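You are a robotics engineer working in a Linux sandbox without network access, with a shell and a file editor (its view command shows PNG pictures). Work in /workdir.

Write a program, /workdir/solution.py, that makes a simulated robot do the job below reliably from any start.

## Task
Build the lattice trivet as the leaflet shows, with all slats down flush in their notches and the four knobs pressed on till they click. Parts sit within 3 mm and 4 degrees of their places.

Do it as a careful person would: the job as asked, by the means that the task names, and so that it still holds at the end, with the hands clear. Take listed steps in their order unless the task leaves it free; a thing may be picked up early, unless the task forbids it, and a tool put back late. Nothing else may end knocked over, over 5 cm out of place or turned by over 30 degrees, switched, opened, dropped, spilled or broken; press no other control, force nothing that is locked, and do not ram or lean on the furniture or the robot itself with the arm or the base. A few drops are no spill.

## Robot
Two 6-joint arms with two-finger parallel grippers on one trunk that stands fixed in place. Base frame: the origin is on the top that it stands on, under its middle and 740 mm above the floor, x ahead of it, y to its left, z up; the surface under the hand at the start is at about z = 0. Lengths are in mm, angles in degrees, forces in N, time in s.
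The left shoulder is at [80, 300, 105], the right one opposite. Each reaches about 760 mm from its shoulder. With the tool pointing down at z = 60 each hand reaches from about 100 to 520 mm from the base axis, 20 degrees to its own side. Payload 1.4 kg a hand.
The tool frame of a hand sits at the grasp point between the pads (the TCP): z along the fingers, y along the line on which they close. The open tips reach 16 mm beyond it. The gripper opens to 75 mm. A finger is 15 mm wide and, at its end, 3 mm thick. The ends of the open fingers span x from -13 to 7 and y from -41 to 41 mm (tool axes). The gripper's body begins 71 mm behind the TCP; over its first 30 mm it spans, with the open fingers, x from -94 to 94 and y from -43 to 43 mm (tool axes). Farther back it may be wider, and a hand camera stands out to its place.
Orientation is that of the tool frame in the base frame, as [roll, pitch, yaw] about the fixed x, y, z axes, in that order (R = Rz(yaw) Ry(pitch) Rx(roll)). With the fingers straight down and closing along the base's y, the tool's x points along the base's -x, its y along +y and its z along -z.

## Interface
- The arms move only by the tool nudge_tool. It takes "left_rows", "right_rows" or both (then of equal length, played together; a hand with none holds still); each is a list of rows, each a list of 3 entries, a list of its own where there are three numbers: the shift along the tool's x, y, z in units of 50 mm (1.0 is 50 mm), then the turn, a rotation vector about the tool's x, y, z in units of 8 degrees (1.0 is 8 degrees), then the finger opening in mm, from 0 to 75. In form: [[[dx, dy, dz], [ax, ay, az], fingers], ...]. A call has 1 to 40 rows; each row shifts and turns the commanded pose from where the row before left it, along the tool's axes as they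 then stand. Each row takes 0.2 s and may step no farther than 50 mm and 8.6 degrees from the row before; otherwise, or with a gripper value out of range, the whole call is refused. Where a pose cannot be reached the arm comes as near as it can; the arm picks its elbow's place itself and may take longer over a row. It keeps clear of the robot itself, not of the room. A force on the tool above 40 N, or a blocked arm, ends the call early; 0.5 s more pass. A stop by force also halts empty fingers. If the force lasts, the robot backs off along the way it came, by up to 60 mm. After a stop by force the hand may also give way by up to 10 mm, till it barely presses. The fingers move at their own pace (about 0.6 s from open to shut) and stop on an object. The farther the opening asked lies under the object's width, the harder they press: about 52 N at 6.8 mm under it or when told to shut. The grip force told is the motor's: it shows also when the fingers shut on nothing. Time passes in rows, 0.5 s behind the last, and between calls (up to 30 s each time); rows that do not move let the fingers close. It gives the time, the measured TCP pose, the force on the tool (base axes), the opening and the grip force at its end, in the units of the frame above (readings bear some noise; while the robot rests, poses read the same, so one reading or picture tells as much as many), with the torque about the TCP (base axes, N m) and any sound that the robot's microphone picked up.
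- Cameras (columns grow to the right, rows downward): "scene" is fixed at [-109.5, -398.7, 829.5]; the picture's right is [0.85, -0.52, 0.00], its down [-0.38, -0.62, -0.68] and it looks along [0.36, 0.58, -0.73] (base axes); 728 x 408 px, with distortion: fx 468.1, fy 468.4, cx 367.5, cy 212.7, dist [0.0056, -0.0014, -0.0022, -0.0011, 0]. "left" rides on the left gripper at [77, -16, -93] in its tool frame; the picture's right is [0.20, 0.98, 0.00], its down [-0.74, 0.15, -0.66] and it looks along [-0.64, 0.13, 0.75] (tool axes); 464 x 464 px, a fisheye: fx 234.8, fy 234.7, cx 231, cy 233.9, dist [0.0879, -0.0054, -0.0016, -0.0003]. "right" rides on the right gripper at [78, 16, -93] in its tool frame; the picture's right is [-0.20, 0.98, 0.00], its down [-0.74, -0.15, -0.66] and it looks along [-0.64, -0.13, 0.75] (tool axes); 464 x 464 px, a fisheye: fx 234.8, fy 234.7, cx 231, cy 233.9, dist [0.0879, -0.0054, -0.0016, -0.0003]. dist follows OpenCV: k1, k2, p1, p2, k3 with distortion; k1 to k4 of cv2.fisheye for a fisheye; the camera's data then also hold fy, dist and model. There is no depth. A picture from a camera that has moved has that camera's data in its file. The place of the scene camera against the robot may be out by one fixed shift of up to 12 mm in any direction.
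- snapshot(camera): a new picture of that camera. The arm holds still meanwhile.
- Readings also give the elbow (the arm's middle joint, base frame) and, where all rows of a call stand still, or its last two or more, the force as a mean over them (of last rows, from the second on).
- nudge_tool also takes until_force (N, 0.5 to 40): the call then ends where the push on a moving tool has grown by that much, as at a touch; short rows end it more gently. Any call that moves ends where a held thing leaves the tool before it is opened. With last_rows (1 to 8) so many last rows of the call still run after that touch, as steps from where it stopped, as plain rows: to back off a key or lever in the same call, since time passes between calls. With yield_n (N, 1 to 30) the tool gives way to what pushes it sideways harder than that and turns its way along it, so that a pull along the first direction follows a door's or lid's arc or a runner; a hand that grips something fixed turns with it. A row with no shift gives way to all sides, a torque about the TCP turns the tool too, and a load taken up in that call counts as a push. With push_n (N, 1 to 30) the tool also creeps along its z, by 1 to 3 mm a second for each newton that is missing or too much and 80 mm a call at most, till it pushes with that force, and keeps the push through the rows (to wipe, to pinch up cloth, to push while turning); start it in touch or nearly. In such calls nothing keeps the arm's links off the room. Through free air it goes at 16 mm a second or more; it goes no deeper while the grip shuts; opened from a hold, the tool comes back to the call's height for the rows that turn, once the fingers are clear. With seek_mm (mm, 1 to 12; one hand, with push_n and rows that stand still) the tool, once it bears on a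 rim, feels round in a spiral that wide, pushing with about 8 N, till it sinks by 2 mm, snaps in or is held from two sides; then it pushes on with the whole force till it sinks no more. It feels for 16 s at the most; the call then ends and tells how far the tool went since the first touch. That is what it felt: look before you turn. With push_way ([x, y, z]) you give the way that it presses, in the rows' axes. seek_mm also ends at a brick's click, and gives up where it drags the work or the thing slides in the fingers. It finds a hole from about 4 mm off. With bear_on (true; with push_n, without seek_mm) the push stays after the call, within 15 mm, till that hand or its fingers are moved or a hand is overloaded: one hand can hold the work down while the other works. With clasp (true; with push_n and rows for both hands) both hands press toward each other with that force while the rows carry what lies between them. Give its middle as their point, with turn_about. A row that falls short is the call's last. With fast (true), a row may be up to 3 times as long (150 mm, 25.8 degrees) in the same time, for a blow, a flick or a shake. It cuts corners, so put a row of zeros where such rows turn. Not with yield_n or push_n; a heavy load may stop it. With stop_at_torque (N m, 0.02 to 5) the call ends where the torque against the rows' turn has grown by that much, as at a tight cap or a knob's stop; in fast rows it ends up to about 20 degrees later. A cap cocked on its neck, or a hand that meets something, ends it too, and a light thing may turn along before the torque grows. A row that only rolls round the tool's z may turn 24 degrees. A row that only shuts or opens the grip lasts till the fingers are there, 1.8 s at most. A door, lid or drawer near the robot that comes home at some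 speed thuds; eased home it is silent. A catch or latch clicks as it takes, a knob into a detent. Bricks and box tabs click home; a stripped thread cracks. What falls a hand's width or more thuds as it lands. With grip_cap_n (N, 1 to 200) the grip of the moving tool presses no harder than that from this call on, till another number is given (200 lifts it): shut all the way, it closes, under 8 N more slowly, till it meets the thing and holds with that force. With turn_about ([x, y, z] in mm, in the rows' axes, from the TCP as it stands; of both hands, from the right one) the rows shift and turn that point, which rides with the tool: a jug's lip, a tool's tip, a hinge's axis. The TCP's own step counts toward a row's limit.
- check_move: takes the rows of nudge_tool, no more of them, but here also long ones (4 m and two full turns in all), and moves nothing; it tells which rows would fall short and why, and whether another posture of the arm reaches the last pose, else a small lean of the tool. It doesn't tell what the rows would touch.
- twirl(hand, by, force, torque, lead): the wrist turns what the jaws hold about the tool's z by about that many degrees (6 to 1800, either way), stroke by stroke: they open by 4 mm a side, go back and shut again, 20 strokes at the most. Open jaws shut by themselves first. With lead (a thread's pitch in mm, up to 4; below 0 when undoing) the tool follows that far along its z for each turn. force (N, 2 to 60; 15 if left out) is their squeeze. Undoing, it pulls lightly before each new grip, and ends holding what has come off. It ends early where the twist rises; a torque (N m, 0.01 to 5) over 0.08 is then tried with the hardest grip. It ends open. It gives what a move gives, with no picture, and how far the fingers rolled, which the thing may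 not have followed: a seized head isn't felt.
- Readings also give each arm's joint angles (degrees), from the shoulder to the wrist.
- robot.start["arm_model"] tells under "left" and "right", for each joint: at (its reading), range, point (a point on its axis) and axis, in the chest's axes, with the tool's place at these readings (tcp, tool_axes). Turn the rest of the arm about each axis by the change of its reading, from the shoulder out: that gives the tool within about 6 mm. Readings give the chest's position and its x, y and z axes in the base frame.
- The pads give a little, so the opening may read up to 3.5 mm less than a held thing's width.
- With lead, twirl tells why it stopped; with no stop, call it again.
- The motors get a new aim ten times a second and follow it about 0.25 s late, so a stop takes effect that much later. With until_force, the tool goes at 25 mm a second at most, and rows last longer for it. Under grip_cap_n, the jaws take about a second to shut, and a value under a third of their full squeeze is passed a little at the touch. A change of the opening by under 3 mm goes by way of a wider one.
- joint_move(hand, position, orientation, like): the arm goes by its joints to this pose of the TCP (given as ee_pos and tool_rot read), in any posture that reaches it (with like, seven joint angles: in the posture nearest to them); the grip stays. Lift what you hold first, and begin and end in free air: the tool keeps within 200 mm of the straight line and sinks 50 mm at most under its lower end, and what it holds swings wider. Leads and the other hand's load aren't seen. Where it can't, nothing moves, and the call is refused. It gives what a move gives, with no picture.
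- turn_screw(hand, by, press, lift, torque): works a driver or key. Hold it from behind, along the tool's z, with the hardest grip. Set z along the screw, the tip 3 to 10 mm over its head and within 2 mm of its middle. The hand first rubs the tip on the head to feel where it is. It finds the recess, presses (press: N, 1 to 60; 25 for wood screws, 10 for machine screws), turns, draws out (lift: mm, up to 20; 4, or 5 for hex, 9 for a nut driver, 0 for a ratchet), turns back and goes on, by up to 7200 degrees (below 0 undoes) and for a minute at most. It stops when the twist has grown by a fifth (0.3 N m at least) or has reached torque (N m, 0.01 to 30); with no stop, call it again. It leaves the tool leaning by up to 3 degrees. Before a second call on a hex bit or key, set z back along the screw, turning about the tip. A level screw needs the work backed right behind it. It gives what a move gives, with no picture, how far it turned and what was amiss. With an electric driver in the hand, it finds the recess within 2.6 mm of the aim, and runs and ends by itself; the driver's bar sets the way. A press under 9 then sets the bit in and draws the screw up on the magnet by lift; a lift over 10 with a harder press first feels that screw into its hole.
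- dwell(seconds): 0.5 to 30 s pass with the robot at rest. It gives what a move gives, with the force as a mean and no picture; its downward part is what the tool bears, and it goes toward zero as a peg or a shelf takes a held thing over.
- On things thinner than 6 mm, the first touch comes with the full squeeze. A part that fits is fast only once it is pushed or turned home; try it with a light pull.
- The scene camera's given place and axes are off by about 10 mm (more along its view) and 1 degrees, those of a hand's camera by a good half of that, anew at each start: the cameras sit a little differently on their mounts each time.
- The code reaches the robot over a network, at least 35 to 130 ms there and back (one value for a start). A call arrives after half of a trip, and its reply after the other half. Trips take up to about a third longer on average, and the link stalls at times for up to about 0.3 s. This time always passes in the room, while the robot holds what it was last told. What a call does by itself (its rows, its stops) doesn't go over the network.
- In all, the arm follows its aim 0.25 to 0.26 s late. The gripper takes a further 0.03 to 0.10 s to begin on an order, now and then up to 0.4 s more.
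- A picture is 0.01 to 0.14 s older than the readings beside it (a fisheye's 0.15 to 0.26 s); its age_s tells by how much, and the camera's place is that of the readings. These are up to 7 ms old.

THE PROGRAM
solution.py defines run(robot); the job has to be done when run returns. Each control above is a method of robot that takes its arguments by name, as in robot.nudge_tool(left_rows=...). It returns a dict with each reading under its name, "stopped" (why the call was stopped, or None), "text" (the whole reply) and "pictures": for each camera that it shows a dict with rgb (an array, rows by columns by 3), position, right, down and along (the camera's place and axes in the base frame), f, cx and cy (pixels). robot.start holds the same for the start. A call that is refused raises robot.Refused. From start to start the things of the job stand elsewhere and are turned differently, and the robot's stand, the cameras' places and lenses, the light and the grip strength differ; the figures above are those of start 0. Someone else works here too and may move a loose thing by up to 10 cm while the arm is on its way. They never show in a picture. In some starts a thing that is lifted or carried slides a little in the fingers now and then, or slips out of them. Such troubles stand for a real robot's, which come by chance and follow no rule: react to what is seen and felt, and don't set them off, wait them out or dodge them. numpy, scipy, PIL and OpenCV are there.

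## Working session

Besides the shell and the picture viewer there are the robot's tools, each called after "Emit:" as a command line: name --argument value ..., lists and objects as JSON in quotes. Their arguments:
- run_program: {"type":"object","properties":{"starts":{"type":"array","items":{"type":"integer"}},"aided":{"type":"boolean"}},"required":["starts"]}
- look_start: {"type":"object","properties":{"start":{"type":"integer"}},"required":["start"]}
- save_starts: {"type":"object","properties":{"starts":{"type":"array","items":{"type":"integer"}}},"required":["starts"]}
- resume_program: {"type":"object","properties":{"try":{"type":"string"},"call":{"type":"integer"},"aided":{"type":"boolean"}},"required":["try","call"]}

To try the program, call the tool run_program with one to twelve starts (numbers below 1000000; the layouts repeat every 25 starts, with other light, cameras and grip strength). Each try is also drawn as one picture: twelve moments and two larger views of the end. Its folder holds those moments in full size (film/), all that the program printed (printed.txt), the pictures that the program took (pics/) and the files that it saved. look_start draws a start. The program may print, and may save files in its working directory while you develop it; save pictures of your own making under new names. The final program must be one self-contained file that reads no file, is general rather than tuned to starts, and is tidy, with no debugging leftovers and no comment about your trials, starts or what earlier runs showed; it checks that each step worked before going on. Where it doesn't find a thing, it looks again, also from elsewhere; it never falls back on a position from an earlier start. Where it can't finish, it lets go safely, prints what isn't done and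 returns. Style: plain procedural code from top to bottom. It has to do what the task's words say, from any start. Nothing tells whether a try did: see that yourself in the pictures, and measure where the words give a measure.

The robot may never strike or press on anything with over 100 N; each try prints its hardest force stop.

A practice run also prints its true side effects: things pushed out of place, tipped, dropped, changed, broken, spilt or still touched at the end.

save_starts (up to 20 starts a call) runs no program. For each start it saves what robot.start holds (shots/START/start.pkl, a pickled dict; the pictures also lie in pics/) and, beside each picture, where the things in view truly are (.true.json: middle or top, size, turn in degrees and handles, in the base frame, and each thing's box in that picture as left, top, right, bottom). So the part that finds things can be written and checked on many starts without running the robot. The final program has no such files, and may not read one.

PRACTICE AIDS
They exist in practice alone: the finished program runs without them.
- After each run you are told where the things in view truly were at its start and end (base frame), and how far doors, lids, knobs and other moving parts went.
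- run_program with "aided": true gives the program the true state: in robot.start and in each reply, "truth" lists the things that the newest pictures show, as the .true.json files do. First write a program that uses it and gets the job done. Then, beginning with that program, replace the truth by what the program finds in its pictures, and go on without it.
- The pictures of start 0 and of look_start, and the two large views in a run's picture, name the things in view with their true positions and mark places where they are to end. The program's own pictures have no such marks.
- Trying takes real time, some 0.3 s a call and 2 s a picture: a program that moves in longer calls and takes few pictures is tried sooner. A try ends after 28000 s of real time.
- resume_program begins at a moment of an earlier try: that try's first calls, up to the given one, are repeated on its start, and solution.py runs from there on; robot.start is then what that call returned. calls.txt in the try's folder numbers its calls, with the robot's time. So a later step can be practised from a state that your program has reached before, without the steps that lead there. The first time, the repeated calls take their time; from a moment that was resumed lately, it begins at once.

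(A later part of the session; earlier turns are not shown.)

```bash
cd /workdir; cat dev/p5_find.py dev/p6_plan.py
```

```text
# ---------------------------------------------------------------- finding things

CELL = 2.5
MAP = np.stack(np.meshgrid(np.arange(-100, 830, CELL), np.arange(-400, 800, CELL), 0, indexing='ij'), -1)[:, :, 0]
SHEET = pose(turn=[0, LEAFLET_LEAN, 0])
MAST_FOOT = np.array([[-50, -50, 0], [50, 50, 70]])
LEAFLET_BOX = np.array([[0, -LEAFLET_WIDTH / 2, 0], [120, LEAFLET_WIDTH / 2, LEAFLET_HEIGHT]])


def make_view(picture, arm=None):
    view = dict(picture, pose=given_camera(picture), arm=arm)
    if arm:
        view['opening'], view['read q'] = arm['width'], arm['read q']
    develop(view)
    return view


def develop(view):
    """Works out what depends on the calibration."""
    arm = view['arm']
    view['open'] = open_pixels(view, arm['camera'], view['opening']) if arm else open_pixels(view)
    view['classes'], view['bright'] = colour_classes(view)
    if arm:
        view['pose'] = camera_pose(view, arm['errors'])


def camera_pose(view, errors):
    arm = view['arm']
    return tool_pose(arm, view['read q'] + joint_errors(arm, view['read q'], errors)) @ arm['camera']


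def pixels_of(view, points):
    return project(view, apply(inv(view['pose']), points))


def find_leaflet(views):
    """The pose of the middle of the leaflet's lower edge, x pointing behind it: white inside its rim, not outside."""
    def rim(inset):
        half, top = LEAFLET_WIDTH / 2 - inset, LEAFLET_HEIGHT - inset
        return np.vstack([grid([0], np.linspace(-half, half, 9), [inset, top]),
                          grid([0], [-half, half], np.linspace(inset, top, 6)[1:-1])])

    def score(places, margin):
        points = apply(SHEET, np.vstack([rim(margin), rim(-margin)]))
        sunk = points[:, 2] < 0
        points[sunk] = points[sunk] * [0, 1, 0] - [margin, 0, 0]
        points = apply(pose(places * [1, 1, 0], places * [0, 0, 1]), points)
        total = 0
        for view, white in zip(views, whites):
            inner, outer = np.split(look_up(blurred(white, margin / 8), pixels_of(view, points)), 2, 1)
            total = total + (inner - outer).sum(1)
        return total

    whites = [view['classes'][..., CHANNEL['knob']] * np.clip(view['bright'] * 4 + 1.2, 0, 1) for view in views]
    places = grid(np.arange(200, 760, 24), np.arange(-400, 700, 30), np.arange(-84, 85, 7))
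    places = places[np.argsort(-score(places, 22))[:12]]
    places = (places[:, None] + grid(*[np.arange(-12, 13, 6)] * 2, np.arange(-4, 5, 2))).reshape(-1, 3)
    places = places[np.argmax(score(places, 10))] + grid(*[np.arange(-8, 9, 2)] * 2, np.arange(-3, 3.1, .75))
    return level(*places[np.argmax(score(places, 6))])


def add_to_map(cell, view, fresh=True):
    """Lays a view onto the map, which holds the colour classes as seen from above.

    A thing stands where its colour shows both low and high over the table. Steep views count most, and a fresh one
    outweighs the older ones.
    """
    eye = view['pose'][:3, 3]
    weight = np.clip((eye[2] - SLAT_HEIGHT / 2) / norm(eye - MAP, axis=-1), 0, 1) ** 4
    seen = weight > 2e-3
    points, to_sheet = MAP[seen], inv(cell['leaflet'] @ SHEET)
    pixels = pixels_of(view, points + [[[0, 0, 6]], [[0, 0, 14]]])
    robot = [MAST_FOOT] + [BASE_PLATE + cell[name]['point'][0] * [1, 1, 0] for name in ('left', 'right')]
    clear = look_up(view['open'], pixels).min(0) > .99
    clear[clear] = ~(hidden(points[clear], eye, np.array(robot) + [[-6], [6]]) | hidden(
        apply(to_sheet, points[clear]), (to_sheet @ view['pose'])[:3, 3], LEAFLET_BOX[None] + [[-6], [6]]))
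    seen[seen], pixels = clear, pixels[:, clear]
    both = look_up(view['classes'], pixels)
    both[..., CHANNEL['knob']] *= np.clip(look_up(view['bright'], pixels) * 2 + 2.4, 0, 1)
    classes = both.min(0)
    classes[:, CHANNEL['table']] = both[..., CHANNEL['table']].max(0)
    new, old = weight[seen][:, None], cell['weight'][seen]
    if fresh:
        old = np.minimum(old, np.maximum(.03, .4 - 2 * new))
    cell['map'][seen] = (old * cell['map'][seen] + new * classes) / (old + new)
    cell['weight'][seen] = old + new


def redraw_map(cell, views, keep):
    """Lays views onto the map; what it showed before keeps no more than this weight."""
    cell['weight'] = np.minimum(cell['weight'], keep)
    for view in views:
        add_to_map(cell, view, False)


def footprint(T, half_length, half_width):
    """The cells of the map inside a rectangle."""
    local = apply(inv(level(*T[:2, 3], yaw_of(T))), MAP)
    return (abs(local[..., 0]) < half_length) & (abs(local[..., 1]) < half_width)


def paint(cell, kind, T, there):
    """Notes on the map that a part has been put at pose T, or taken from there."""
    half = LENGTH[kind] / 2
    cell['map'][footprint(T, half + 6, 17 if kind == 'knob' else 14)] = np.eye(len(COLOURS))[CHANNEL['table']]
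    if there:
        cells = footprint(T, half, half if kind == 'knob' else SLAT_WIDTH / 2)
        cell['map'][cells], cell['weight'][cells] = np.eye(len(COLOURS))[CHANNEL[kind]], .4


def best_matches(plane, template, size, yaws):
    """For each cell of a map, the best match of template(along, across) and its yaw."""
    offsets = np.arange(-(size // CELL), size // CELL + 1) * CELL
    x, y = np.meshgrid(offsets, offsets, indexing='ij')
    best, best_yaw = np.full(plane.shape, -1.), np.zeros(plane.shape)
    for yaw in yaws:
        c, s = np.cos(np.radians(yaw)), np.sin(np.radians(yaw))
        kernel = template(abs(c * x + s * y), abs(c * y - s * x))
        match = cv2.filter2D(plane, -1, kernel / kernel.clip(0).sum(), borderType=cv2.BORDER_REPLICATE)
        best_yaw[match > best] = yaw
        best = np.maximum(best, match)
    return best, best_yaw


def find_frame(cell):
    """Notes where the map shows the frame; of its two like ends, the one that was its front stays so."""
    def rails(along, across):
        outward = np.maximum(along - END_RAIL, across - SIDE_RAIL)
        return 1.5 * (abs(outward) < 10) - .5 * (abs(outward) < 28)

    before = 0 if cell['frame'] is None else yaw_of(cell['frame'])
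    match, yaws = best_matches(cell['map'][..., CHANNEL['frame']], rails, 190, before + np.arange(-88, 90, 4))
    best = np.unravel_index(np.argmax(match), match.shape)
    cell['frame'] = level(*MAP[best][:2], yaws[best])


def table_top(cell):
    """The cells of the map that lie well within the table's edges."""
    _, labels, stats, _ = cv2.connectedComponentsWithStats((cell['map'][..., CHANNEL['table']] > .7).astype(np.uint8))
    bare = (labels > 0) & (stats[labels, cv2.CC_STAT_AREA] > 1500)
    top = np.zeros(bare.shape, np.uint8)
    if bare.any():
        cv2.fillConvexPoly(top, cv2.convexHull(cv2.findNonZero(bare.astype(np.uint8))), 1)
    return cv2.erode(top, np.ones((13, 13))) > 0


def find_parts(cell, kind):
    """The loose parts of a kind that the map shows, the plainest first."""
    half = LENGTH[kind] / 2

    def slat(along, across):
        return 1.5 * (along < half) * (across < 6) - .5 * (along < half + 15) * (across < 16)

    def knob(along, across):
        return 1.15 * (np.hypot(along, across) < 9) - .15 * (np.hypot(along, across) < 30)

    plane = cell['map'][..., CHANNEL[kind]] - .3 * cell['map'][..., CHANNEL['table']]
    if kind == 'long':
        plane = plane + .5 * cell['map'][..., CHANNEL['frame']]
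    plane[footprint(cell['frame'], FRAME_LENGTH / 2 + 3, FRAME_WIDTH / 2 + 3) | ~table_top(cell)] = -.3
    left, top, width, height = cv2.boundingRect((blurred(plane, 1) > .4).astype(np.uint8))
    window = np.s_[max(top - 8, 0):top + height + 8, max(left - 8, 0):left + width + 8]
    match, yaws = np.zeros((2,) + plane.shape)
    search_for = (knob, 30, [0]) if kind == 'knob' else (slat, half + 20, np.arange(0, 180, 2.5))
    match[window], yaws[window] = best_matches(plane[window], *search_for)
    match[blurred(cell['map'][..., CHANNEL['table']], 35 / CELL) < .2] = 0
    for dud in cell['duds']:
        match[footprint(dud, 25, 15)] = 0
    parts = []
    while match.max() > .4 and len(parts) < COUNT[kind] + 2:
        best = np.unravel_index(np.argmax(match), match.shape)
        T = level(*MAP[best][:2], yaws[best])
        spine = apply(T, grid(np.linspace(-half, half, 20), [0], [0]))
        if all(np.mean(norm(spine[:, None] - part['spine'], axis=2).min(1) < 14) < .25 for part in parts):
            parts.append({'kind': kind, 'pose': T, 'match': match[best], 'spine': spine})
        match[footprint(T, half * .6 + 14, 16)] = 0
    return parts


def list_parts(cell):
    """Notes the loose parts that are left, of each kind no more than there can be."""
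    cell['parts'] = []
    for kind, count in COUNT.items():
        count -= sum(built == kind for built, _ in cell['built'])
        cell['parts'] += find_parts(cell, kind)[:count] if count else []


def fit_colour(view, kind, T, spread, pivot):
    """Moves a pose in the camera's axes, along and about the pivot's axes, until the thing covers its colour."""
    eye = inv(T)[:3, 3]
    if kind == 'knob':
        ball, ways = ball_outline(eye)
        rim = ball - [0, 0, KNOB_RADIUS]
        inside, outside = np.vstack([ball - rim * .08, ball - rim * .4]), np.vstack([ball + rim * .08, ball + rim * .3])
    else:
        boxes = (FRAME if kind == 'frame' else SHAPES[kind])['boxes']
        far, top = boxes[:, 1].max(0), boxes[:, 1, 2].max() - .5
        step = (4, 4) if kind == 'frame' else (2, 1.5)
        points = grid(*[np.arange(-far[i] - 14.3, far[i] + 15, step[i]) for i in (0, 1)], [top])
        covered = hidden(eye + (points - eye) * eye[2] / (eye[2] - top), eye, boxes)
        inside = points[((points[:, None] > boxes[:, 0]) & (points[:, None] < boxes[:, 1])).all(2).any(1)]
        outside = points[~covered & ((abs(points[:, :2]) > far[:2] - RAIL_WIDTH - 15).any(1))]
    points, weights = apply(inv(pivot) @ T, np.vstack([inside, outside])), np.r_[[1] * len(inside), [-.5] * len(outside)]
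    colour = 2 * view['classes'][..., CHANNEL[kind]] - view['open']
    planes = [blurred(colour, sigma) for sigma in (4, 2.5, 1.2)]
    some = np.random.default_rng(0).permutation(len(points))[:400]

    def score(draws, progress):
        moved = apply(pivot @ pose(draws[:, :3], draws[:, 3:]), points[some])
        return look_up(planes[int(progress * 3)], project(view, moved)) @ weights[some]
    change = search(score, spread, count=35 * np.count_nonzero(spread))
    return pivot @ pose(change[:3], change[3:]) @ inv(pivot) @ T


def fit_ends(view, kind, T):
    """Shifts a slat's pose in the camera's axes along the slat, until it ends where its colour ends."""
    if kind == 'knob':
        return T
    half, eye = LENGTH[kind] / 2, inv(T)[:3, 3]
    x, shifts = np.arange(-half - 60, half + 60), np.arange(-45, 46)
    pixels = project(view, apply(T, grid(x, [-2, 0, 2], [SLAT_HEIGHT]))).reshape(-1, 3, 2)
    colour, shown = (look_up(plane, pixels).mean(1) for plane in (view['classes'][..., CHANNEL[kind]], view['open']))
    usual = colour[abs(x) < half].sum() / (shown[abs(x) < half].sum() + 1e-6)
    tops = shifts[:, None] + [-half, half]
    ends = np.hstack([tops, tops + (eye[0] - tops) * SLAT_HEIGHT / eye[2]])
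    covered = (x > ends.min(1, keepdims=True)) & (x < ends.max(1, keepdims=True))
    score = covered @ (np.minimum(colour, usual) - usual * shown / 2) - usual * (.1 * abs(shifts) + .003 * shifts ** 2)
    return T @ pose([shifts[np.argmax(score)], 0, 0])


def colour_share(view, kind, T):
    """Which share of a thing's top shows its colour, and which share of that top is in the picture."""
    if kind == 'knob':
        points = (ball_outline(inv(T)[:3, 3])[0] + [0, 0, KNOB_RADIUS]) / 2
    else:
        boxes = (FRAME if kind == 'frame' else SHAPES[kind])['boxes']
        tops = boxes[boxes[:, 1, 2] == boxes[:, 1, 2].max()]
        points = np.vstack([low + (high - low) * grid(np.linspace(.15, .85, max(3, int(high[0] - low[0]) // 6)), [.3, .7], [1])
                            for low, high in tops])
    pixels = project(view, apply(T, points))
    seen = look_up(view['open'], pixels)
    return look_up(view['classes'][..., CHANNEL[kind]], pixels).sum() / (seen.sum() + 1e-6), seen.mean()


def measure(view, kind, T, doubt):
    """The pose of a loose part in a picture, or None if it isn't near T, which may be off by about doubt."""
    rough, fine = [doubt, doubt * .7, 0, 0, 0, doubt / 3], [3, 3, 2, .5, .5, 1]
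    if kind == 'knob':
        rough, fine = [doubt, doubt, doubt / 2, 0, 0, 0], [3, 3, 2.5, .001, .001, .001]
    T = inv(view['pose']) @ T
    T, hits, share = fit_outline(view, part_outline(kind), fit_ends(view, kind, fit_colour(view, kind, T, rough, T)), fine)
    colour, seen = colour_share(view, kind, T)
    good = hits > 12 and share > .35 and colour > .4 and seen > .15
    return view['pose'] @ T if good else None


def trivet_shape(cell):
    return joined([FRAME] + [placed(SHAPES[kind], place) for kind, place in cell['built'] if kind != 'knob'])


def calibrate(cell, arm, views, doubt):
    """Fits the arm's joint errors to views of the resting frame, whose place is known within doubt, and gives that place."""
    seen, outline = [], outline_of(trivet_shape(cell), spacing=3)
    for view in views:
        T = inv(view['pose']) @ cell['frame']
        if look_up(view['open'], project(view, apply(T, FRAME['edges'][:, 0]))).mean() > .4:
            T = fit_colour(view, 'frame', T, [8, 8, 8, 3, 3, 3], np.eye(4))
            T, hits, share = fit_outline(view, outline, T, [9, 9, 9, 3, 3, 3])
            if share > .45 and hits > 200:
                seen.append((view, T))
    if len(seen) < 2:
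        raise Lost('the %s camera does not show the frame' % arm['name'])

    def misses(x):
        place = cell['frame'] @ level(*x[9:])
        gaps = [gap(camera_pose(view, x[:9]), place @ inv(T)) * [1, 1, 1, 3, 3, 3] for view, T in seen]
        return np.concatenate([*gaps, x[:9] / [1, 2, 2, 2, 2, 2, 1.5, 1.5, 1.5], x[9:] / doubt])
    best = least_squares(misses, np.r_[arm['errors'], 0, 0, 0], loss='soft_l1', f_scale=2)
    angles = motor_angles(arm, arm['goal'])
    arm['errors'] = best.x[:9]
    arm['goal'] = angles + joint_errors(arm, angles)
    for view in views:
        view['pose'] = camera_pose(view, arm['errors'])
    return cell['frame'] @ level(*best.x[9:])
# ---------------------------------------------------------------- keeping clear

def hand_points(arm, opening):
    """Points on the fingers, the gripper's body and the camera, in the tool's axes."""
    fingers = [np.column_stack([x, side * y, FINGER_Z]) for side in (-1, 1)
               for x in (0 * FINGER_Z + FINGER_FRONT, FINGER_BACK)
               for y in (0 * FINGER_Z + opening / 2, FINGER_THICKNESS + opening / 2)]
    camera = grid(*[[-14, 14]] * 3) @ arm['given camera'][:3, :3].T + CAMERA_PLACE[arm['name']]
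    body = grid([-94, -60, -25, 7], [-43, 0, 43], [-71, -101])
    return np.vstack([*fingers, camera, body, [[50, 0, -125], [25, 0, -150]]])


def spheres(arm, q, opening, load=None):
    """Middles and radii of spheres that cover the hand, its load, the wrist and the forearm."""
    points = hand_points(arm, opening)
    if load:
        half = LENGTH[load['kind']] / 2
        points = np.vstack([points, apply(load['pose'], grid(np.linspace(-half, half, 11), [-6, 6], [0, SLAT_HEIGHT]))])
    moves = links(arm, q)
    motor = arm['point'][4] + np.array([[-35], [-5], [25]]) * arm['axis'][4]
    middles = [apply(moves[..., 5, :, :] @ arm['tool'], points), apply(moves[..., 3, :, :], motor),
               apply(moves[..., 2, :, :], np.linspace(arm['point'][2], arm['point'][3], 6))]
    return np.concatenate(middles, -2), np.r_[[0] * len(points), [35] * 3, [40] * 6]


def other_arm(cell, arm):
    return cell['right' if arm is cell['left'] else 'left']


def tall_boxes(cell, arm):
    """What stands around, each as a pose, a box's low and high corner and the distance to keep from it.

    While one arm works, the other one is folded.
    """
    other = other_arm(cell, arm)
    upright = [(np.eye(4), 20, 62), (np.eye(4), 900, 36), (pose(other['point'][0] * [1, 1, 0]), 400, 75)]
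    return ([(cell['leaflet'] @ SHEET, *LEAFLET_BOX, 8), (tool_pose(other, FOLDED), [-94, -61, -260], [94, 61, TIP], 20)]
            + [(foot, [0, 0, 0], [0, 0, height], radius) for foot, height, radius in upright])


def low_boxes(cell, parts, margin, frame=True):
    """The same for the table and what lies on it."""
    boxes = [(np.eye(4), [-2000, -2000, -100], [2000, 2000, 0], margin)]
    boxes += [(pose(cell[name]['point'][0] * [1, 1, 0]), *BASE_PLATE, margin) for name in ('left', 'right')]
    if frame:
        boxes += [(cell['frame'], [-FRAME_LENGTH / 2, -FRAME_WIDTH / 2, 0],
                   [FRAME_LENGTH / 2, FRAME_WIDTH / 2, trivet_height(cell)], margin)]
    for part in parts:
        half = LENGTH[part['kind']] / 2
        if part['kind'] == 'knob':
            boxes += [(part['pose'], [0, 0, half], [0, 0, half], half + margin)]
        else:
            boxes += [(part['pose'], [-half, -SLAT_WIDTH / 2, 0], [half, SLAT_WIDTH / 2, SLAT_HEIGHT], margin)]
    return boxes


def trivet_height(cell):
    return RAIL_HEIGHT + (2 * KNOB_RADIUS if any(kind == 'knob' for kind, _ in cell['built']) else PIN_HEIGHT)


def carry_height(cell):
    """How high the underside of a part is carried."""
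    return trivet_height(cell) + 14


def clearance(arm, q, opening, boxes, load=None):
    """For the arm's own shoulder and for each box, how much farther off the arm keeps than it has to."""
    middles, radii = spheres(arm, q, opening, load)
    middles = np.swapaxes(middles, -1, -2).copy()
    shoulder = pose(arm['point'][0] * [1, 1, 0], q[..., :1] * arm['axis'][0])
    rooms = []
    for T, low, high, margin in [(shoulder, [-30, -20, 0], [50, 20, 150], 4), *boxes]:
        into = inv(T @ pose(np.add(high, low) / 2))
        beyond = abs(into[..., :3, :3] @ middles + into[..., :3, 3:]) - np.subtract(high, low)[:, None] / 2
        away = np.sqrt(np.square(beyond.clip(0)).sum(-2)) + beyond.max(-2).clip(None, 0)
        rooms.append((away - radii).min(-1) - margin)
    return np.stack(rooms, -1)


def in_reach(arm, path):
    """Whether the robot itself agrees to a path."""
    picked = np.unique(np.linspace(0, len(path) - 1, 40).round().astype(int))
    rows = rows_for(arm, tool_pose(arm, motor_angles(arm, path[picked])))
    return 'short' not in arm['robot'].check_move(**{arm['name'] + '_rows': rows})['text']


def travel(cell, arm, T, then=None):
    """Takes the tool to pose T, if need be by way of poses nearer to the arm's base. then must be in reach from there."""
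    tall = tall_boxes(cell, arm)
    boxes = tall + low_boxes(cell, cell['parts'], 8, cell['frame'] is not None)
    stops, opening = [arm['goal'], solve(arm, T)[0]], max(arm['width'], arm['opening'])
    wanted = np.r_[20, [12] * len(tall), [0] * (len(boxes) - len(tall))]
    least = np.minimum(wanted, clearance(arm, np.array(stops), opening, boxes, arm['load']).min(0) - 2)
    for end in tool_pose(arm, np.array(stops)):
        azimuth = bearing(arm, end[:3, 3])
        roll = wrap(yaw_of(end) + 180 - azimuth)
        vias = grid([azimuth, azimuth - 20, azimuth + 20], [215, 285], [end[2, 3], 125], [roll, roll / 2])
        near, spare = solve(arm, polar_pose(arm, *vias.T))
        stops += list(near[(spare > 2) & (clearance(arm, near, opening, boxes, arm['load']) >= least).all(-1)])

    @cache
    def leg(a, b):
        path = swing(arm, stops[a], stops[b])
        return path if (clearance(arm, path, opening, boxes, arm['load']) >= least).all() else None

    lengths = 25 + abs(np.array(stops)[:, None] - stops).max(-1)
    ways = [(0, *between, 1) for count in range(3) for between in permutations(range(2, len(stops)), count)]
    ways.sort(key=lambda way: lengths[way[:-1], way[1:]].sum())
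    free = (way for way in ways if all(leg(*step) is not None for step in sorted(pairwise(way), key=min)))
    for way in islice(free, 8):
        path = np.vstack([leg(a, b) for a, b in pairwise(way)])
        if in_reach(arm, path if then is None else np.vstack([path, straight(arm, [T, then])])):
            return follow(arm, path)
    raise Trouble('there is no free way')


# ---------------------------------------------------------------- choosing grips

GRIP_HEIGHT = {'long': 12.5, 'pale': 18, 'red': 18, 'knob': KNOB_RADIUS + 1}
GAPE = {'long': 28, 'pale': 28, 'red': 28, 'knob': 38}
RELAY_COST = 25


def raised(T, height):
    return pose([0, 0, height]) @ T


def grips_for(kind, final):
    """Tool poses in a part's axes, and what each costs. Only the final ones let the part be put into the frame."""
    leans, tilts, height = np.arange(-15, 16, 5), [0], GRIP_HEIGHT[kind]
    offsets = {'long': {-19: 0, 19: 6}, 'knob': {0: 0}}.get(kind, {-35: 0, 1: 5, 37: 10})
    if not final:
        leans, tilts, height = np.arange(-52, 21, 3 if kind == 'knob' else 8), np.arange(-24, 25, 8), KNOB_RADIUS + 1
        offsets = {'long': [-100, -57, -19, 19, 57, 100], 'knob': [0]}.get(kind, [-80, -40, 0, 40, 80])
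        offsets = {x: abs(x) / 10 for x in offsets}
    x, lean, tilt = grid(list(offsets), leans, tilts).T
    nil, steep = 0 * x, np.clip(-lean / 45, 0, 1)
    pad = np.column_stack([-2.5 + 3.5 * steep, nil, 9 + 2.5 * steep])
    grips = (pose(np.column_stack([x, nil, nil + height]), np.column_stack([tilt, nil, nil])) @ DOWN
             @ pose(turn=np.column_stack([nil, lean, nil])) @ pose(-pad))
    return grips, np.array([offsets[offset] for offset in x]) + abs(lean) / 2 + tilt ** 2 / 12


def between_pads(kind, T):
    """The pose that the pads leave to a part which lay at T in the tool's axes before they closed."""
    pad = apply(inv(T), [[0, 0, 9]])[0, 0]
    middle = pose([0, 0, KNOB_RADIUS] if kind == 'knob' else [pad, 0, SLAT_HEIGHT / 2])
    T = T @ middle
    turn = np.degrees(np.cross(T[:3, 1], [0, 1, 0])) * (kind != 'knob')
    return pose(T[:3, 3] * [1, 0, 1], turn) @ pose(turn=gap(T)[3:]) @ inv(middle)


def holds(cell, arm, kind, T, grips, low):
    """The ways to hold a part at pose T: for each grip the cost of the best one, and the part's pose that goes with it.

    A slat is the same after half a turn, and a knob after any.
    """
    turned = T @ pose(turn=grid([0], [0], np.arange(0, 360, 6 if kind == 'knob' else 180)))
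    tools = turned[:, None] @ grips
    (q, over), spare = solve(arm, np.array([tools, raised(tools, carry_height(cell) - T[2, 3])]))
    spare = spare.min(0)
    costs, able = np.full(spare.shape, np.inf), spare > 2.5
    if able.any():
        q, over = q[able], over[able]
        room = clearance(arm, np.array([q, over]), GAPE[kind], tall_boxes(cell, arm)).min(0)
        near = clearance(arm, q, GAPE[kind], low)[:, 1:].min(-1)
        cost = (12 - spare[able]).clip(0) + (35 - room[:, 0]).clip(0) + (20 - room[:, 1:].min(-1)).clip(0)
        cost += 2 * (2 - near).clip(0) + abs(q[:, 5]) / 40 + abs(over - arm['goal']).max(-1) / 60
        costs[able] = np.where((room.min(-1) < 0) | (near < -3), np.inf, cost)
    return costs.min(0), turned[costs.argmin(0)]


def best_grip(cell, arm, part, grips, costs):
    """The cheapest way to take a part, with costs added for the grips."""
    low = low_boxes(cell, [other for other in cell['parts'] if other is not part], 1, part['pose'][2, 3] < 4)
    cost, poses = holds(cell, arm, part['kind'], part['pose'], grips, low)
    best = np.argmin(cost + costs)
    return {'arm': arm, 'part': part, 'pose': poses[best], 'grip': grips[best], 'cost': (cost + costs)[best]}


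def final_grips(cell, kind, place):
    """The grips with which a part can go to its place, and what they cost there."""
    grips, costs = grips_for(kind, True)
    return grips, costs + holds(cell, cell['left'], kind, cell['frame'] @ place, grips, low_boxes(cell, [], 1, False))[0]


def free_spots(cell, kind, near):
    """Poses for a part on bare table within easy reach, the nearest to a pose first."""
    azimuth, radius, turn = grid(np.arange(-75, 106, 6), np.arange(200, 441, 40),
                                 [0] if kind == 'knob' else [0, -30, 30, -60, 60]).T
    spots = polar_pose(cell['left'], azimuth, radius, 0, turn) @ DOWN
    bare = (cell['map'][..., CHANNEL['table']] > .6) & ~footprint(cell['frame'], FRAME_LENGTH / 2, FRAME_WIDTH / 2)
    room = cv2.distanceTransform(bare.astype(np.uint8), cv2.DIST_L2, 3) * CELL
    spines = apply(spots, grid(np.linspace(-.5, .5, 11) * LENGTH[kind], [0], [0]))
    spots = spots[look_up(room, (spines - MAP[0, 0])[..., 1::-1] / CELL).min(1) > 24]
    return spots[np.argsort(norm(spots[:, :2, 3] - near[:2, 3], axis=1))]


def plan_put_down(cell, arm, load, place):
    """A spot for a held part from which the left hand can take it again for its place; None if there is none."""
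    kind, grip = load['kind'], inv(load['pose'])
    grips, costs = final_grips(cell, kind, place)
    least, best = np.inf, None
    for spot in free_spots(cell, kind, arm['pose']):
        (cost,), (T,) = holds(cell, arm, kind, spot, grip[None], low_boxes(cell, cell['parts'], 1))
        if cost < least:
            again = best_grip(cell, cell['left'], {'kind': kind, 'pose': spot}, grips, costs - min(costs.min(), 1e3))
            if cost + min(again['cost'], 100) < least:
                least, best = cost + min(again['cost'], 100), T
        if least < 20:
            break
    return best


def plan_fetch(cell, kind, place):
    """Which part to take, with which arm and grip. A part that lies badly has to be laid elsewhere first."""
    def plans_for(arm, grips, costs, final):
        return [dict(best_grip(cell, arm, part, grips, costs + 40 * max(.8 - part['match'], 0)), final=final)
                for part in cell['parts'] if part['kind'] == kind]

    grips, costs = final_grips(cell, kind, place)
    plans = plans_for(cell['left'], grips, costs - min(costs.min(), 1e3), True)
    if not any(plan['cost'] < RELAY_COST for plan in plans):
        grips, costs = grips_for(kind, False)
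        plans += plans_for(cell['left'], grips, costs + RELAY_COST, False)
        plans += plans_for(cell['right'], grips, costs + RELAY_COST + 8, False)
    for plan in sorted(plans, key=lambda plan: plan['cost']):
        load = {'kind': kind, 'pose': between_pads(kind, inv(plan['grip']))}
        if plan['cost'] < np.inf and (plan['final'] or plan_put_down(cell, plan['arm'], load, place) is not None):
            return plan
    raise Lost('no %s part is in sight and within reach' % kind)
```

```bash
cd /workdir; cat dev/p7_steps.py dev/p8_run.py
```

```text
# ---------------------------------------------------------------- looking round

def snapshot(arm):
    return make_view(arm['robot'].snapshot(camera=arm['name'])['pictures'][arm['name']], arm)


def without_load(view):
    """The view with the held part blanked out."""
    load, mask = view['arm']['load'], view['open'].copy()
    if load:
        half = LENGTH[load['kind']] / 2 + 2
        side = max(SLAT_WIDTH / 2, (half - 2) * (load['kind'] == 'knob')) + 1
        corners = grid(np.linspace(-half, half, 26), [-side, side], [-1, SLAT_HEIGHT + 2])
        pixels = project(view, apply(inv(view['arm']['camera']) @ load['pose'], corners)).round().astype(np.int32)
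        for first in range(0, len(pixels) - 4, 4):
            cv2.fillConvexPoly(mask, cv2.convexHull(pixels[first:first + 8]), 0)
    return dict(view, open=mask, classes=view['classes'] * mask[..., None])


def look(cell, arm):
    """A new picture from a hand, which also brings the map and the list of parts up to date."""
    view = snapshot(arm)
    add_to_map(cell, without_load(view))
    list_parts(cell)
    return view


def fold(cell, arm):
    if abs(arm['goal'] - FOLDED).max() > 8:
        travel(cell, arm, tool_pose(arm, FOLDED))


def tour(cell, arm):
    """Pictures from all round an arm's base, each time from other places."""
    stops = {'left': [(100, 0), (70, 0), (50, -80), (40, 0), (10, 0), (-20, 0), (-30, 80), (-45, 0), (-70, 0)],
             'right': [(10, 0), (33, 0), (50, -20), (68, 0), (62, 45)]}[arm['name']]
    fold(cell, other_arm(cell, arm))
    turn, farther, lean = [(0, 0, 0), (-14, 75, 14), (7, -40, 0)][arm['tours'] % 3]
    arm['tours'] += 1
    arm['opening'], views = 75, []
    for azimuth, roll in stops:
        T = polar_pose(arm, azimuth + turn, (260 if roll else 285) + farther, 150, roll, lean)
        q, spare = solve(arm, T)
        if spare > 0 and clearance(arm, q, 75, tall_boxes(cell, arm)).min() > 18:
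            with suppress(Trouble):
                travel(cell, arm, T)
                views.append(snapshot(arm))
    return views


def survey(cell, arm):
    """Maps what is round an arm and learns how its joints err; the first time also where its camera sits."""
    views, leading = tour(cell, arm), arm is cell['left']
    if len(views) < 3:
        raise Lost('the %s hand cannot look round' % arm['name'])
    if not arm['known']:
        camera, share = camera_on_hand(arm, views)
        if share < .6:
            raise Lost('the %s camera does not show its fingers' % arm['name'])
        arm['camera'] = camera
        for view in views:
            develop(view)
    if leading:
        redraw_map(cell, views, .001)
        find_frame(cell)
    frame = calibrate(cell, arm, views, 20 if leading else 6)
    if leading:
        cell['frame'], cell['leaflet'] = frame, find_leaflet(views)
    redraw_map(cell, views, .001 if leading else .03)
    arm['known'], cell['duds'] = True, []
    list_parts(cell)


def see_frame(cell, view):
    """The frame's pose as a view shows it."""
    outline, view = outline_of(trivet_shape(cell), spacing=3), without_load(view)
    changes = grid(*[np.arange(-9, 10, 1.5)] * 2, [-2, 2], [0], [0], np.arange(-3, 4))
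    for moved in (False, True):
        if moved:
            add_to_map(cell, view)
            find_frame(cell)
        T, hits, share = locate(view, outline, inv(view['pose']) @ cell['frame'], changes, [4, 4, 3, 1, 1, 2])
        if hits > 100 and share > .45:
            T = view['pose'] @ T
            cell['frame'] = level(*T[:2, 3], yaw_of(T))
            return T
    raise Lost('the frame is not where it was')


def see_load(view):
    """The held part's pose; also notes how it sits in the fingers, in which it may have slid."""
    arm = view['arm']
    load, knob = arm['load'], arm['load']['kind'] == 'knob'
    slides = grid(np.arange(-9, 10, 1.5), [0], np.arange(-9, 10, 1.5), [0], [0] if knob else np.arange(-8, 9, 2), [0])
    T, hits, share = locate(view, part_outline(load['kind']), inv(arm['camera']) @ between_pads(load['kind'], load['pose']),
                            slides, [1.5, .7, 1.5, .001, .001, .001] if knob else [2, .7, 2, .4, 1.5, .6])
    if hits < 15 or share < .35:
        raise Trouble('the part is not in the fingers as it should be')
    load['pose'] = arm['camera'] @ T
    return view['pose'] @ T


# ---------------------------------------------------------------- taking and putting down

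def over(cell, T):
    """A part's pose lifted to the carrying height."""
    return raised(T, carry_height(cell) - T[2, 3])


def holding(arm, kind):
    return -4.5 < arm['width'] - (2 * KNOB_RADIUS if kind == 'knob' else SLAT_WIDTH) < 1.5


def rise(cell, arm):
    """Straight up, till the fingertips or the load are at the carrying height."""
    T = tool_pose(arm, arm['goal'])
    low = (T @ (arm['load']['pose'] if arm['load'] else pose([0, 0, TIP + 4])))[2, 3]
    if low < carry_height(cell) - 5:
        move(arm, [raised(T, carry_height(cell) - low)], 10)


def take(cell, plan, view):
    """Closes in on the loose part under the hand and lifts it."""
    arm, kind = plan['arm'], plan['part']['kind']
    T = measure(view, kind, plan['pose'], 6)
    if T is None:
        cell['duds'].append(plan['pose'])
        list_parts(cell)
        raise Trouble('what looked like a %s part is none' % kind)
    move(arm, [raised(T, 26) @ plan['grip']])
    T = measure(snapshot(arm), kind, T, 3)
    if T is None:
        raise Trouble('the %s part has gone' % kind)
    pick_up(cell, plan, T)


def pick_up(cell, plan, T):
    arm, kind, grip = plan['arm'], plan['part']['kind'], plan['grip']
    move(arm, [raised(T, 22) @ grip, T @ grip], 6)
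    before = arm['pose']
    set_fingers(arm, 0)
    if not holding(arm, kind):
        raise Trouble('the fingers closed to %.1f mm' % arm['width'])
    arm['load'] = {'kind': kind, 'pose': between_pads(kind, inv(before) @ T)}
    cell['parts'] = [part for part in cell['parts'] if part is not plan['part']]
    paint(cell, kind, T, False)
    move(arm, [raised(T, 15) @ grip, over(cell, T) @ grip], 9)


def let_go(cell, arm):
    set_fingers(arm, GAPE[arm['load']['kind']] if arm['load'] else max(arm['width'] + 16, GAPE['long']))
    arm['load'] = None
    rise(cell, arm)


def put_down(cell, arm, place):
    """Lays the held part on the table, where the left hand can take it well for its place."""
    for _ in range(4):
        T = plan_put_down(cell, arm, arm['load'], place)
        if T is None:
            raise Trouble('there is no free spot on the table')
        grip = inv(arm['load']['pose'])
        if norm(gap(over(cell, T) @ grip, arm['pose'])[:3]) < 12:
            break
        travel(cell, arm, over(cell, T) @ grip, T @ grip)
        with suppress(Trouble):
            see_load(look(cell, arm))
    move(arm, [over(cell, T) @ grip, raised(T, 10) @ grip], 10)
    move(arm, [raised(T, -2.5) @ grip], 3, False)
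    paint(cell, arm['load']['kind'], T, True)
    let_go(cell, arm)
    list_parts(cell)


def fetch(cell, kind, place):
    """Gets a part of this kind into the left hand, held so that it can go to its place."""
    view = None
    for _ in range(12):
        plan = plan_fetch(cell, kind, place)
        arm = plan['arm']
        if not arm['known']:
            survey(cell, arm)
            continue
        fold(cell, other_arm(cell, arm))
        above = over(cell, plan['pose']) @ plan['grip']
        way = gap(above, arm['pose'])
        if view is None or view['arm'] is not arm or norm(way[:3]) > 25 or norm(way[3:]) > 20:
            arm['opening'] = GAPE[kind]
            travel(cell, arm, above, plan['pose'] @ plan['grip'])
            view = look(cell, arm)
            continue
        take(cell, plan, view)
        if plan['final']:
            return
        put_down(cell, arm, place)
        view = None
    raise Trouble('no %s part could be taken' % kind)


# ---------------------------------------------------------------- fitting

ALONG_SLACK = {'long': 4, 'pale': 1.5, 'red': 1.5, 'knob': 1}


def see_both(cell, place):
    """The held part's place in the frame, and how far off that the part is, in the place's axes."""
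    view = snapshot(cell['left'])
    held = see_load(view)
    target = see_frame(cell, view) @ place
    return target, gap(inv(target) @ held)


def at_ends(kind, miss):
    """How far a part is off its place at the worse of its ends: across and upwards."""
    lever = np.radians(LENGTH[kind] / 2) * (kind != 'knob')
    return abs(miss[1]) + lever * abs(miss[5]), miss[2] + lever * abs(miss[4])


def bring(arm, target, shifts, pace=3):
    """Moves the held part through these shifts from its place, where it may touch."""
    return move(arm, target @ pose(shifts) @ inv(arm['load']['pose']), pace, False)


def height_over(arm, target):
    return (inv(target) @ arm['pose'] @ arm['load']['pose'])[2, 3]


def carry_over(cell, place):
    """Carries the held part to over its place, and gives that place turned as suits the hand."""
    arm = cell['left']
    grip = inv(arm['load']['pose'])
    (cost,), (T,) = holds(cell, arm, arm['load']['kind'], cell['frame'] @ place, grip[None], low_boxes(cell, [], 1, False))
    if cost == np.inf:
        raise Trouble('the part cannot reach its place as it is held')
    travel(cell, arm, over(cell, T) @ grip, T @ grip)
    anchor(arm)
    return inv(cell['frame']) @ T


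def line_up(cell, place, rim):
    """Holds the part a little over the rim of its place till it is in line with it."""
    arm = cell['left']
    kind = arm['load']['kind']
    for tries in range(10):
        target, miss = see_both(cell, place)
        slack = .7 + .08 * tries
        if rim + 1.5 < miss[2] < rim + 9 and at_ends(kind, miss)[0] < slack and abs(miss[0]) < slack * ALONG_SLACK[kind]:
            return target
        if norm(miss[:2]) > 20:
            raise Trouble('the frame has been moved')
        run_up(arm, target @ pose([0, 0, rim + 5]) @ inv(arm['load']['pose']))
    raise Trouble('the %s part cannot be lined up' % kind)


def slide_into_line(cell, place, target, miss):
    """Slides a long slat along its notches till its ends are even with the frame, so that the short ones will fit."""
    aim = 0
    for tries in range(8):
        if abs(miss[0]) < .5 + .05 * tries:
            return
        aim -= .5 * miss[0] * (tries > 0)
        bring(cell['left'], target, [[aim - 7, 0, 4], [aim, 0, .5]], 2.2)
        target, miss = see_both(cell, place)


def fit_slat(cell, place):
    """Lowers the held slat into its notches, deep enough to be let go."""
    arm = cell['left']
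    kind = arm['load']['kind']
    for _ in range(4):
        target = line_up(cell, place, SLAT_HEIGHT)
        bring(arm, target, [[0, 0, SLAT_HEIGHT - 8]])
        if height_over(arm, target) < SLAT_HEIGHT - 3.5:
            bring(arm, target, [[0, 0, -3]])
        target, miss = see_both(cell, place)
        if 4 < at_ends(kind, miss)[1] < SLAT_HEIGHT - 5:
            bring(arm, target, [[-3, 0, 5], [3, 0, 3], [-2, 0, 0], [0, 0, -4]], 1.5)
            target, miss = see_both(cell, place)
            if at_ends(kind, miss)[1] > 4:
                bring(arm, target, [[0, 0, miss[2]]])
        if at_ends(kind, miss)[1] < SLAT_HEIGHT - 5:
            if kind == 'long':
                slide_into_line(cell, place, target, miss)
            return
        move(arm, [raised(arm['pose'], SLAT_HEIGHT + 9 - 2 * miss[2] + at_ends(kind, miss)[1])], 5, False)
    raise Trouble('the %s slat does not go into its notches' % kind)


def fit_knob(cell, place):
    """Sets the held knob on its pin and presses it till it clicks."""
    arm = cell['left']
    for _ in range(4):
        target = line_up(cell, place, PIN_HEIGHT)
        bring(arm, target, [[0, 0, 0]], 2)
        if height_over(arm, target) < PIN_HEIGHT - 2.5:
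            reply = bring(arm, target, [[0, 0, -24], [0, 0, -25], [0, 0, -1]])
            if 'click' in reply['text'] or height_over(arm, target) < 1:
                return
        bring(arm, target, [[0, 0, PIN_HEIGHT + 7]])
    raise Trouble('the knob does not go onto its pin')


def see_placed(cell, view, kind, place):
    """The pose of the part that sits at a place and how far it is off that, or None if none sits there."""
    target = see_frame(cell, view) @ place
    if kind == 'knob':
        outline, spread = ball_outline, [.3, .3, 2, .001, .001, .001]
        changes = grid([0], [0], np.arange(0, 9), [0], [0], [0])
    else:
        outline, spread = part_outline(kind, placed(trivet_shape(cell), inv(place).round())), [2, .3, 1, .3, .5, .15]
        changes = grid(np.arange(-4, 5), [0], np.arange(0, 15, 2), [0], np.arange(-4, 5), [0])
    T, _, share = locate(view, outline, inv(view['pose']) @ target, changes, spread)
    if share < .4 or colour_share(view, kind, T)[0] < .2:
        return None
    return view['pose'] @ T, gap(inv(target) @ view['pose'] @ T)


def inspect(cell, kind, place):
    """Whether a part that was let go sits right at its place. One that sits badly is taken out again."""
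    arm, T = cell['left'], cell['frame'] @ place
    grips, costs = final_grips(cell, kind, place)
    if norm(gap(arm['pose'], T)[:2]) > 60:
        plan = best_grip(cell, arm, {'kind': kind, 'pose': T}, grips, costs)
        arm['opening'] = GAPE[kind]
        travel(cell, arm, over(cell, plan['pose']) @ plan['grip'])
    seen = see_placed(cell, snapshot(arm), kind, place)
    if seen is None:
        return False
    T, miss = seen
    if at_ends(kind, miss)[1] < 2.5 and (kind != 'long' or abs(miss[0]) < 1):
        return True
    plan = best_grip(cell, arm, {'kind': kind, 'pose': T}, grips, costs)
    arm['opening'] = GAPE[kind]
    travel(cell, arm, over(cell, plan['pose']) @ plan['grip'])
    pick_up(cell, plan, plan['pose'])
    return False
# ---------------------------------------------------------------- the job

JOBS = ([('long', level(0, y, 0, SEAT_HEIGHT)) for y in LONG_SLOTS]
        + [('pale', level(x, 0, 90, SEAT_HEIGHT)) for x in SHORT_SLOTS[::2]]
        + [('red', level(x, 0, 90, SEAT_HEIGHT)) for x in SHORT_SLOTS[1::2]]
        + [('knob', level(x, y, 0, RAIL_HEIGHT)) for x, y in PINS])
ATTEMPTS = 10


def set_up(robot):
    """Finds the leaflet in the first pictures and draws both hands away from it."""
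    cell = {'left': make_arm(robot, 'left'), 'right': make_arm(robot, 'right'), 'frame': None, 'parts': [], 'built': [],
            'duds': [], 'map': np.zeros(MAP.shape[:2] + (len(COLOURS),), np.float32), 'weight': np.zeros(MAP.shape[:2] + (1,))}
    cell['leaflet'] = find_leaflet([make_view(picture, cell.get(name)) for name, picture in robot.start['pictures'].items()])
    for arm in (cell['right'], cell['left']):
        tcp = arm['pose'][:3, 3]
        azimuth = bearing(arm, tcp)
        drawn_in = polar_pose(arm, azimuth, min(distance(arm, tcp), 260), max(tcp[2], 150), wrap(yaw_of(arm['pose']) + 180 - azimuth))
        with suppress(Trouble):
            follow(arm, swing(arm, arm['goal'], solve(arm, drawn_in)[0]))
    return cell


def free_hands(cell, place):
    """Lifts the hands clear and lays down what they hold."""
    for arm in (cell['left'], cell['right']):
        if arm['load'] and not holding(arm, arm['load']['kind']):
            arm['load'] = None
        if arm['load']:
            rise(cell, arm)
            put_down(cell, arm, place)
        elif arm['opening'] == 0 or arm['pose'][2, 3] < 100:
            let_go(cell, arm)
            look(cell, arm)


def build(cell, kind, place):
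    """Brings one part to its place and checks it there. Tells whether that worked."""
    arm, released, trouble = cell['left'], False, None
    for _ in range(ATTEMPTS):
        try:
            if trouble:
                free_hands(cell, place)
            if isinstance(trouble, Lost) or not arm['known']:
                survey(cell, arm)
                if not released and kind not in [part['kind'] for part in cell['parts']]:
                    survey(cell, cell['right'])
            trouble = None
            if not released:
                if not arm['load']:
                    fetch(cell, kind, place)
                (fit_knob if kind == 'knob' else fit_slat)(cell, carry_over(cell, place))
                released = True
                let_go(cell, arm)
            if inspect(cell, kind, place):
                cell['built'].append((kind, place))
                return True
            released = False
        except Trouble as error:
            trouble, released = error, released and not arm['load']
            print('%s part: %s' % (kind, trouble))
    return False


def run(robot):
    cell = set_up(robot)
    for kind, place in JOBS:
        if not build(cell, kind, place):
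            break
    with suppress(Trouble):
        free_hands(cell, place)
    with suppress(Trouble):
        fold(cell, cell['left'])
    left = [kind for kind, _ in JOBS[len(cell['built']):]]
    print('Not done: ' + ', '.join('%d %s' % (left.count(kind), kind) for kind in COUNT if kind in left) if left else 'The trivet is built.')
```

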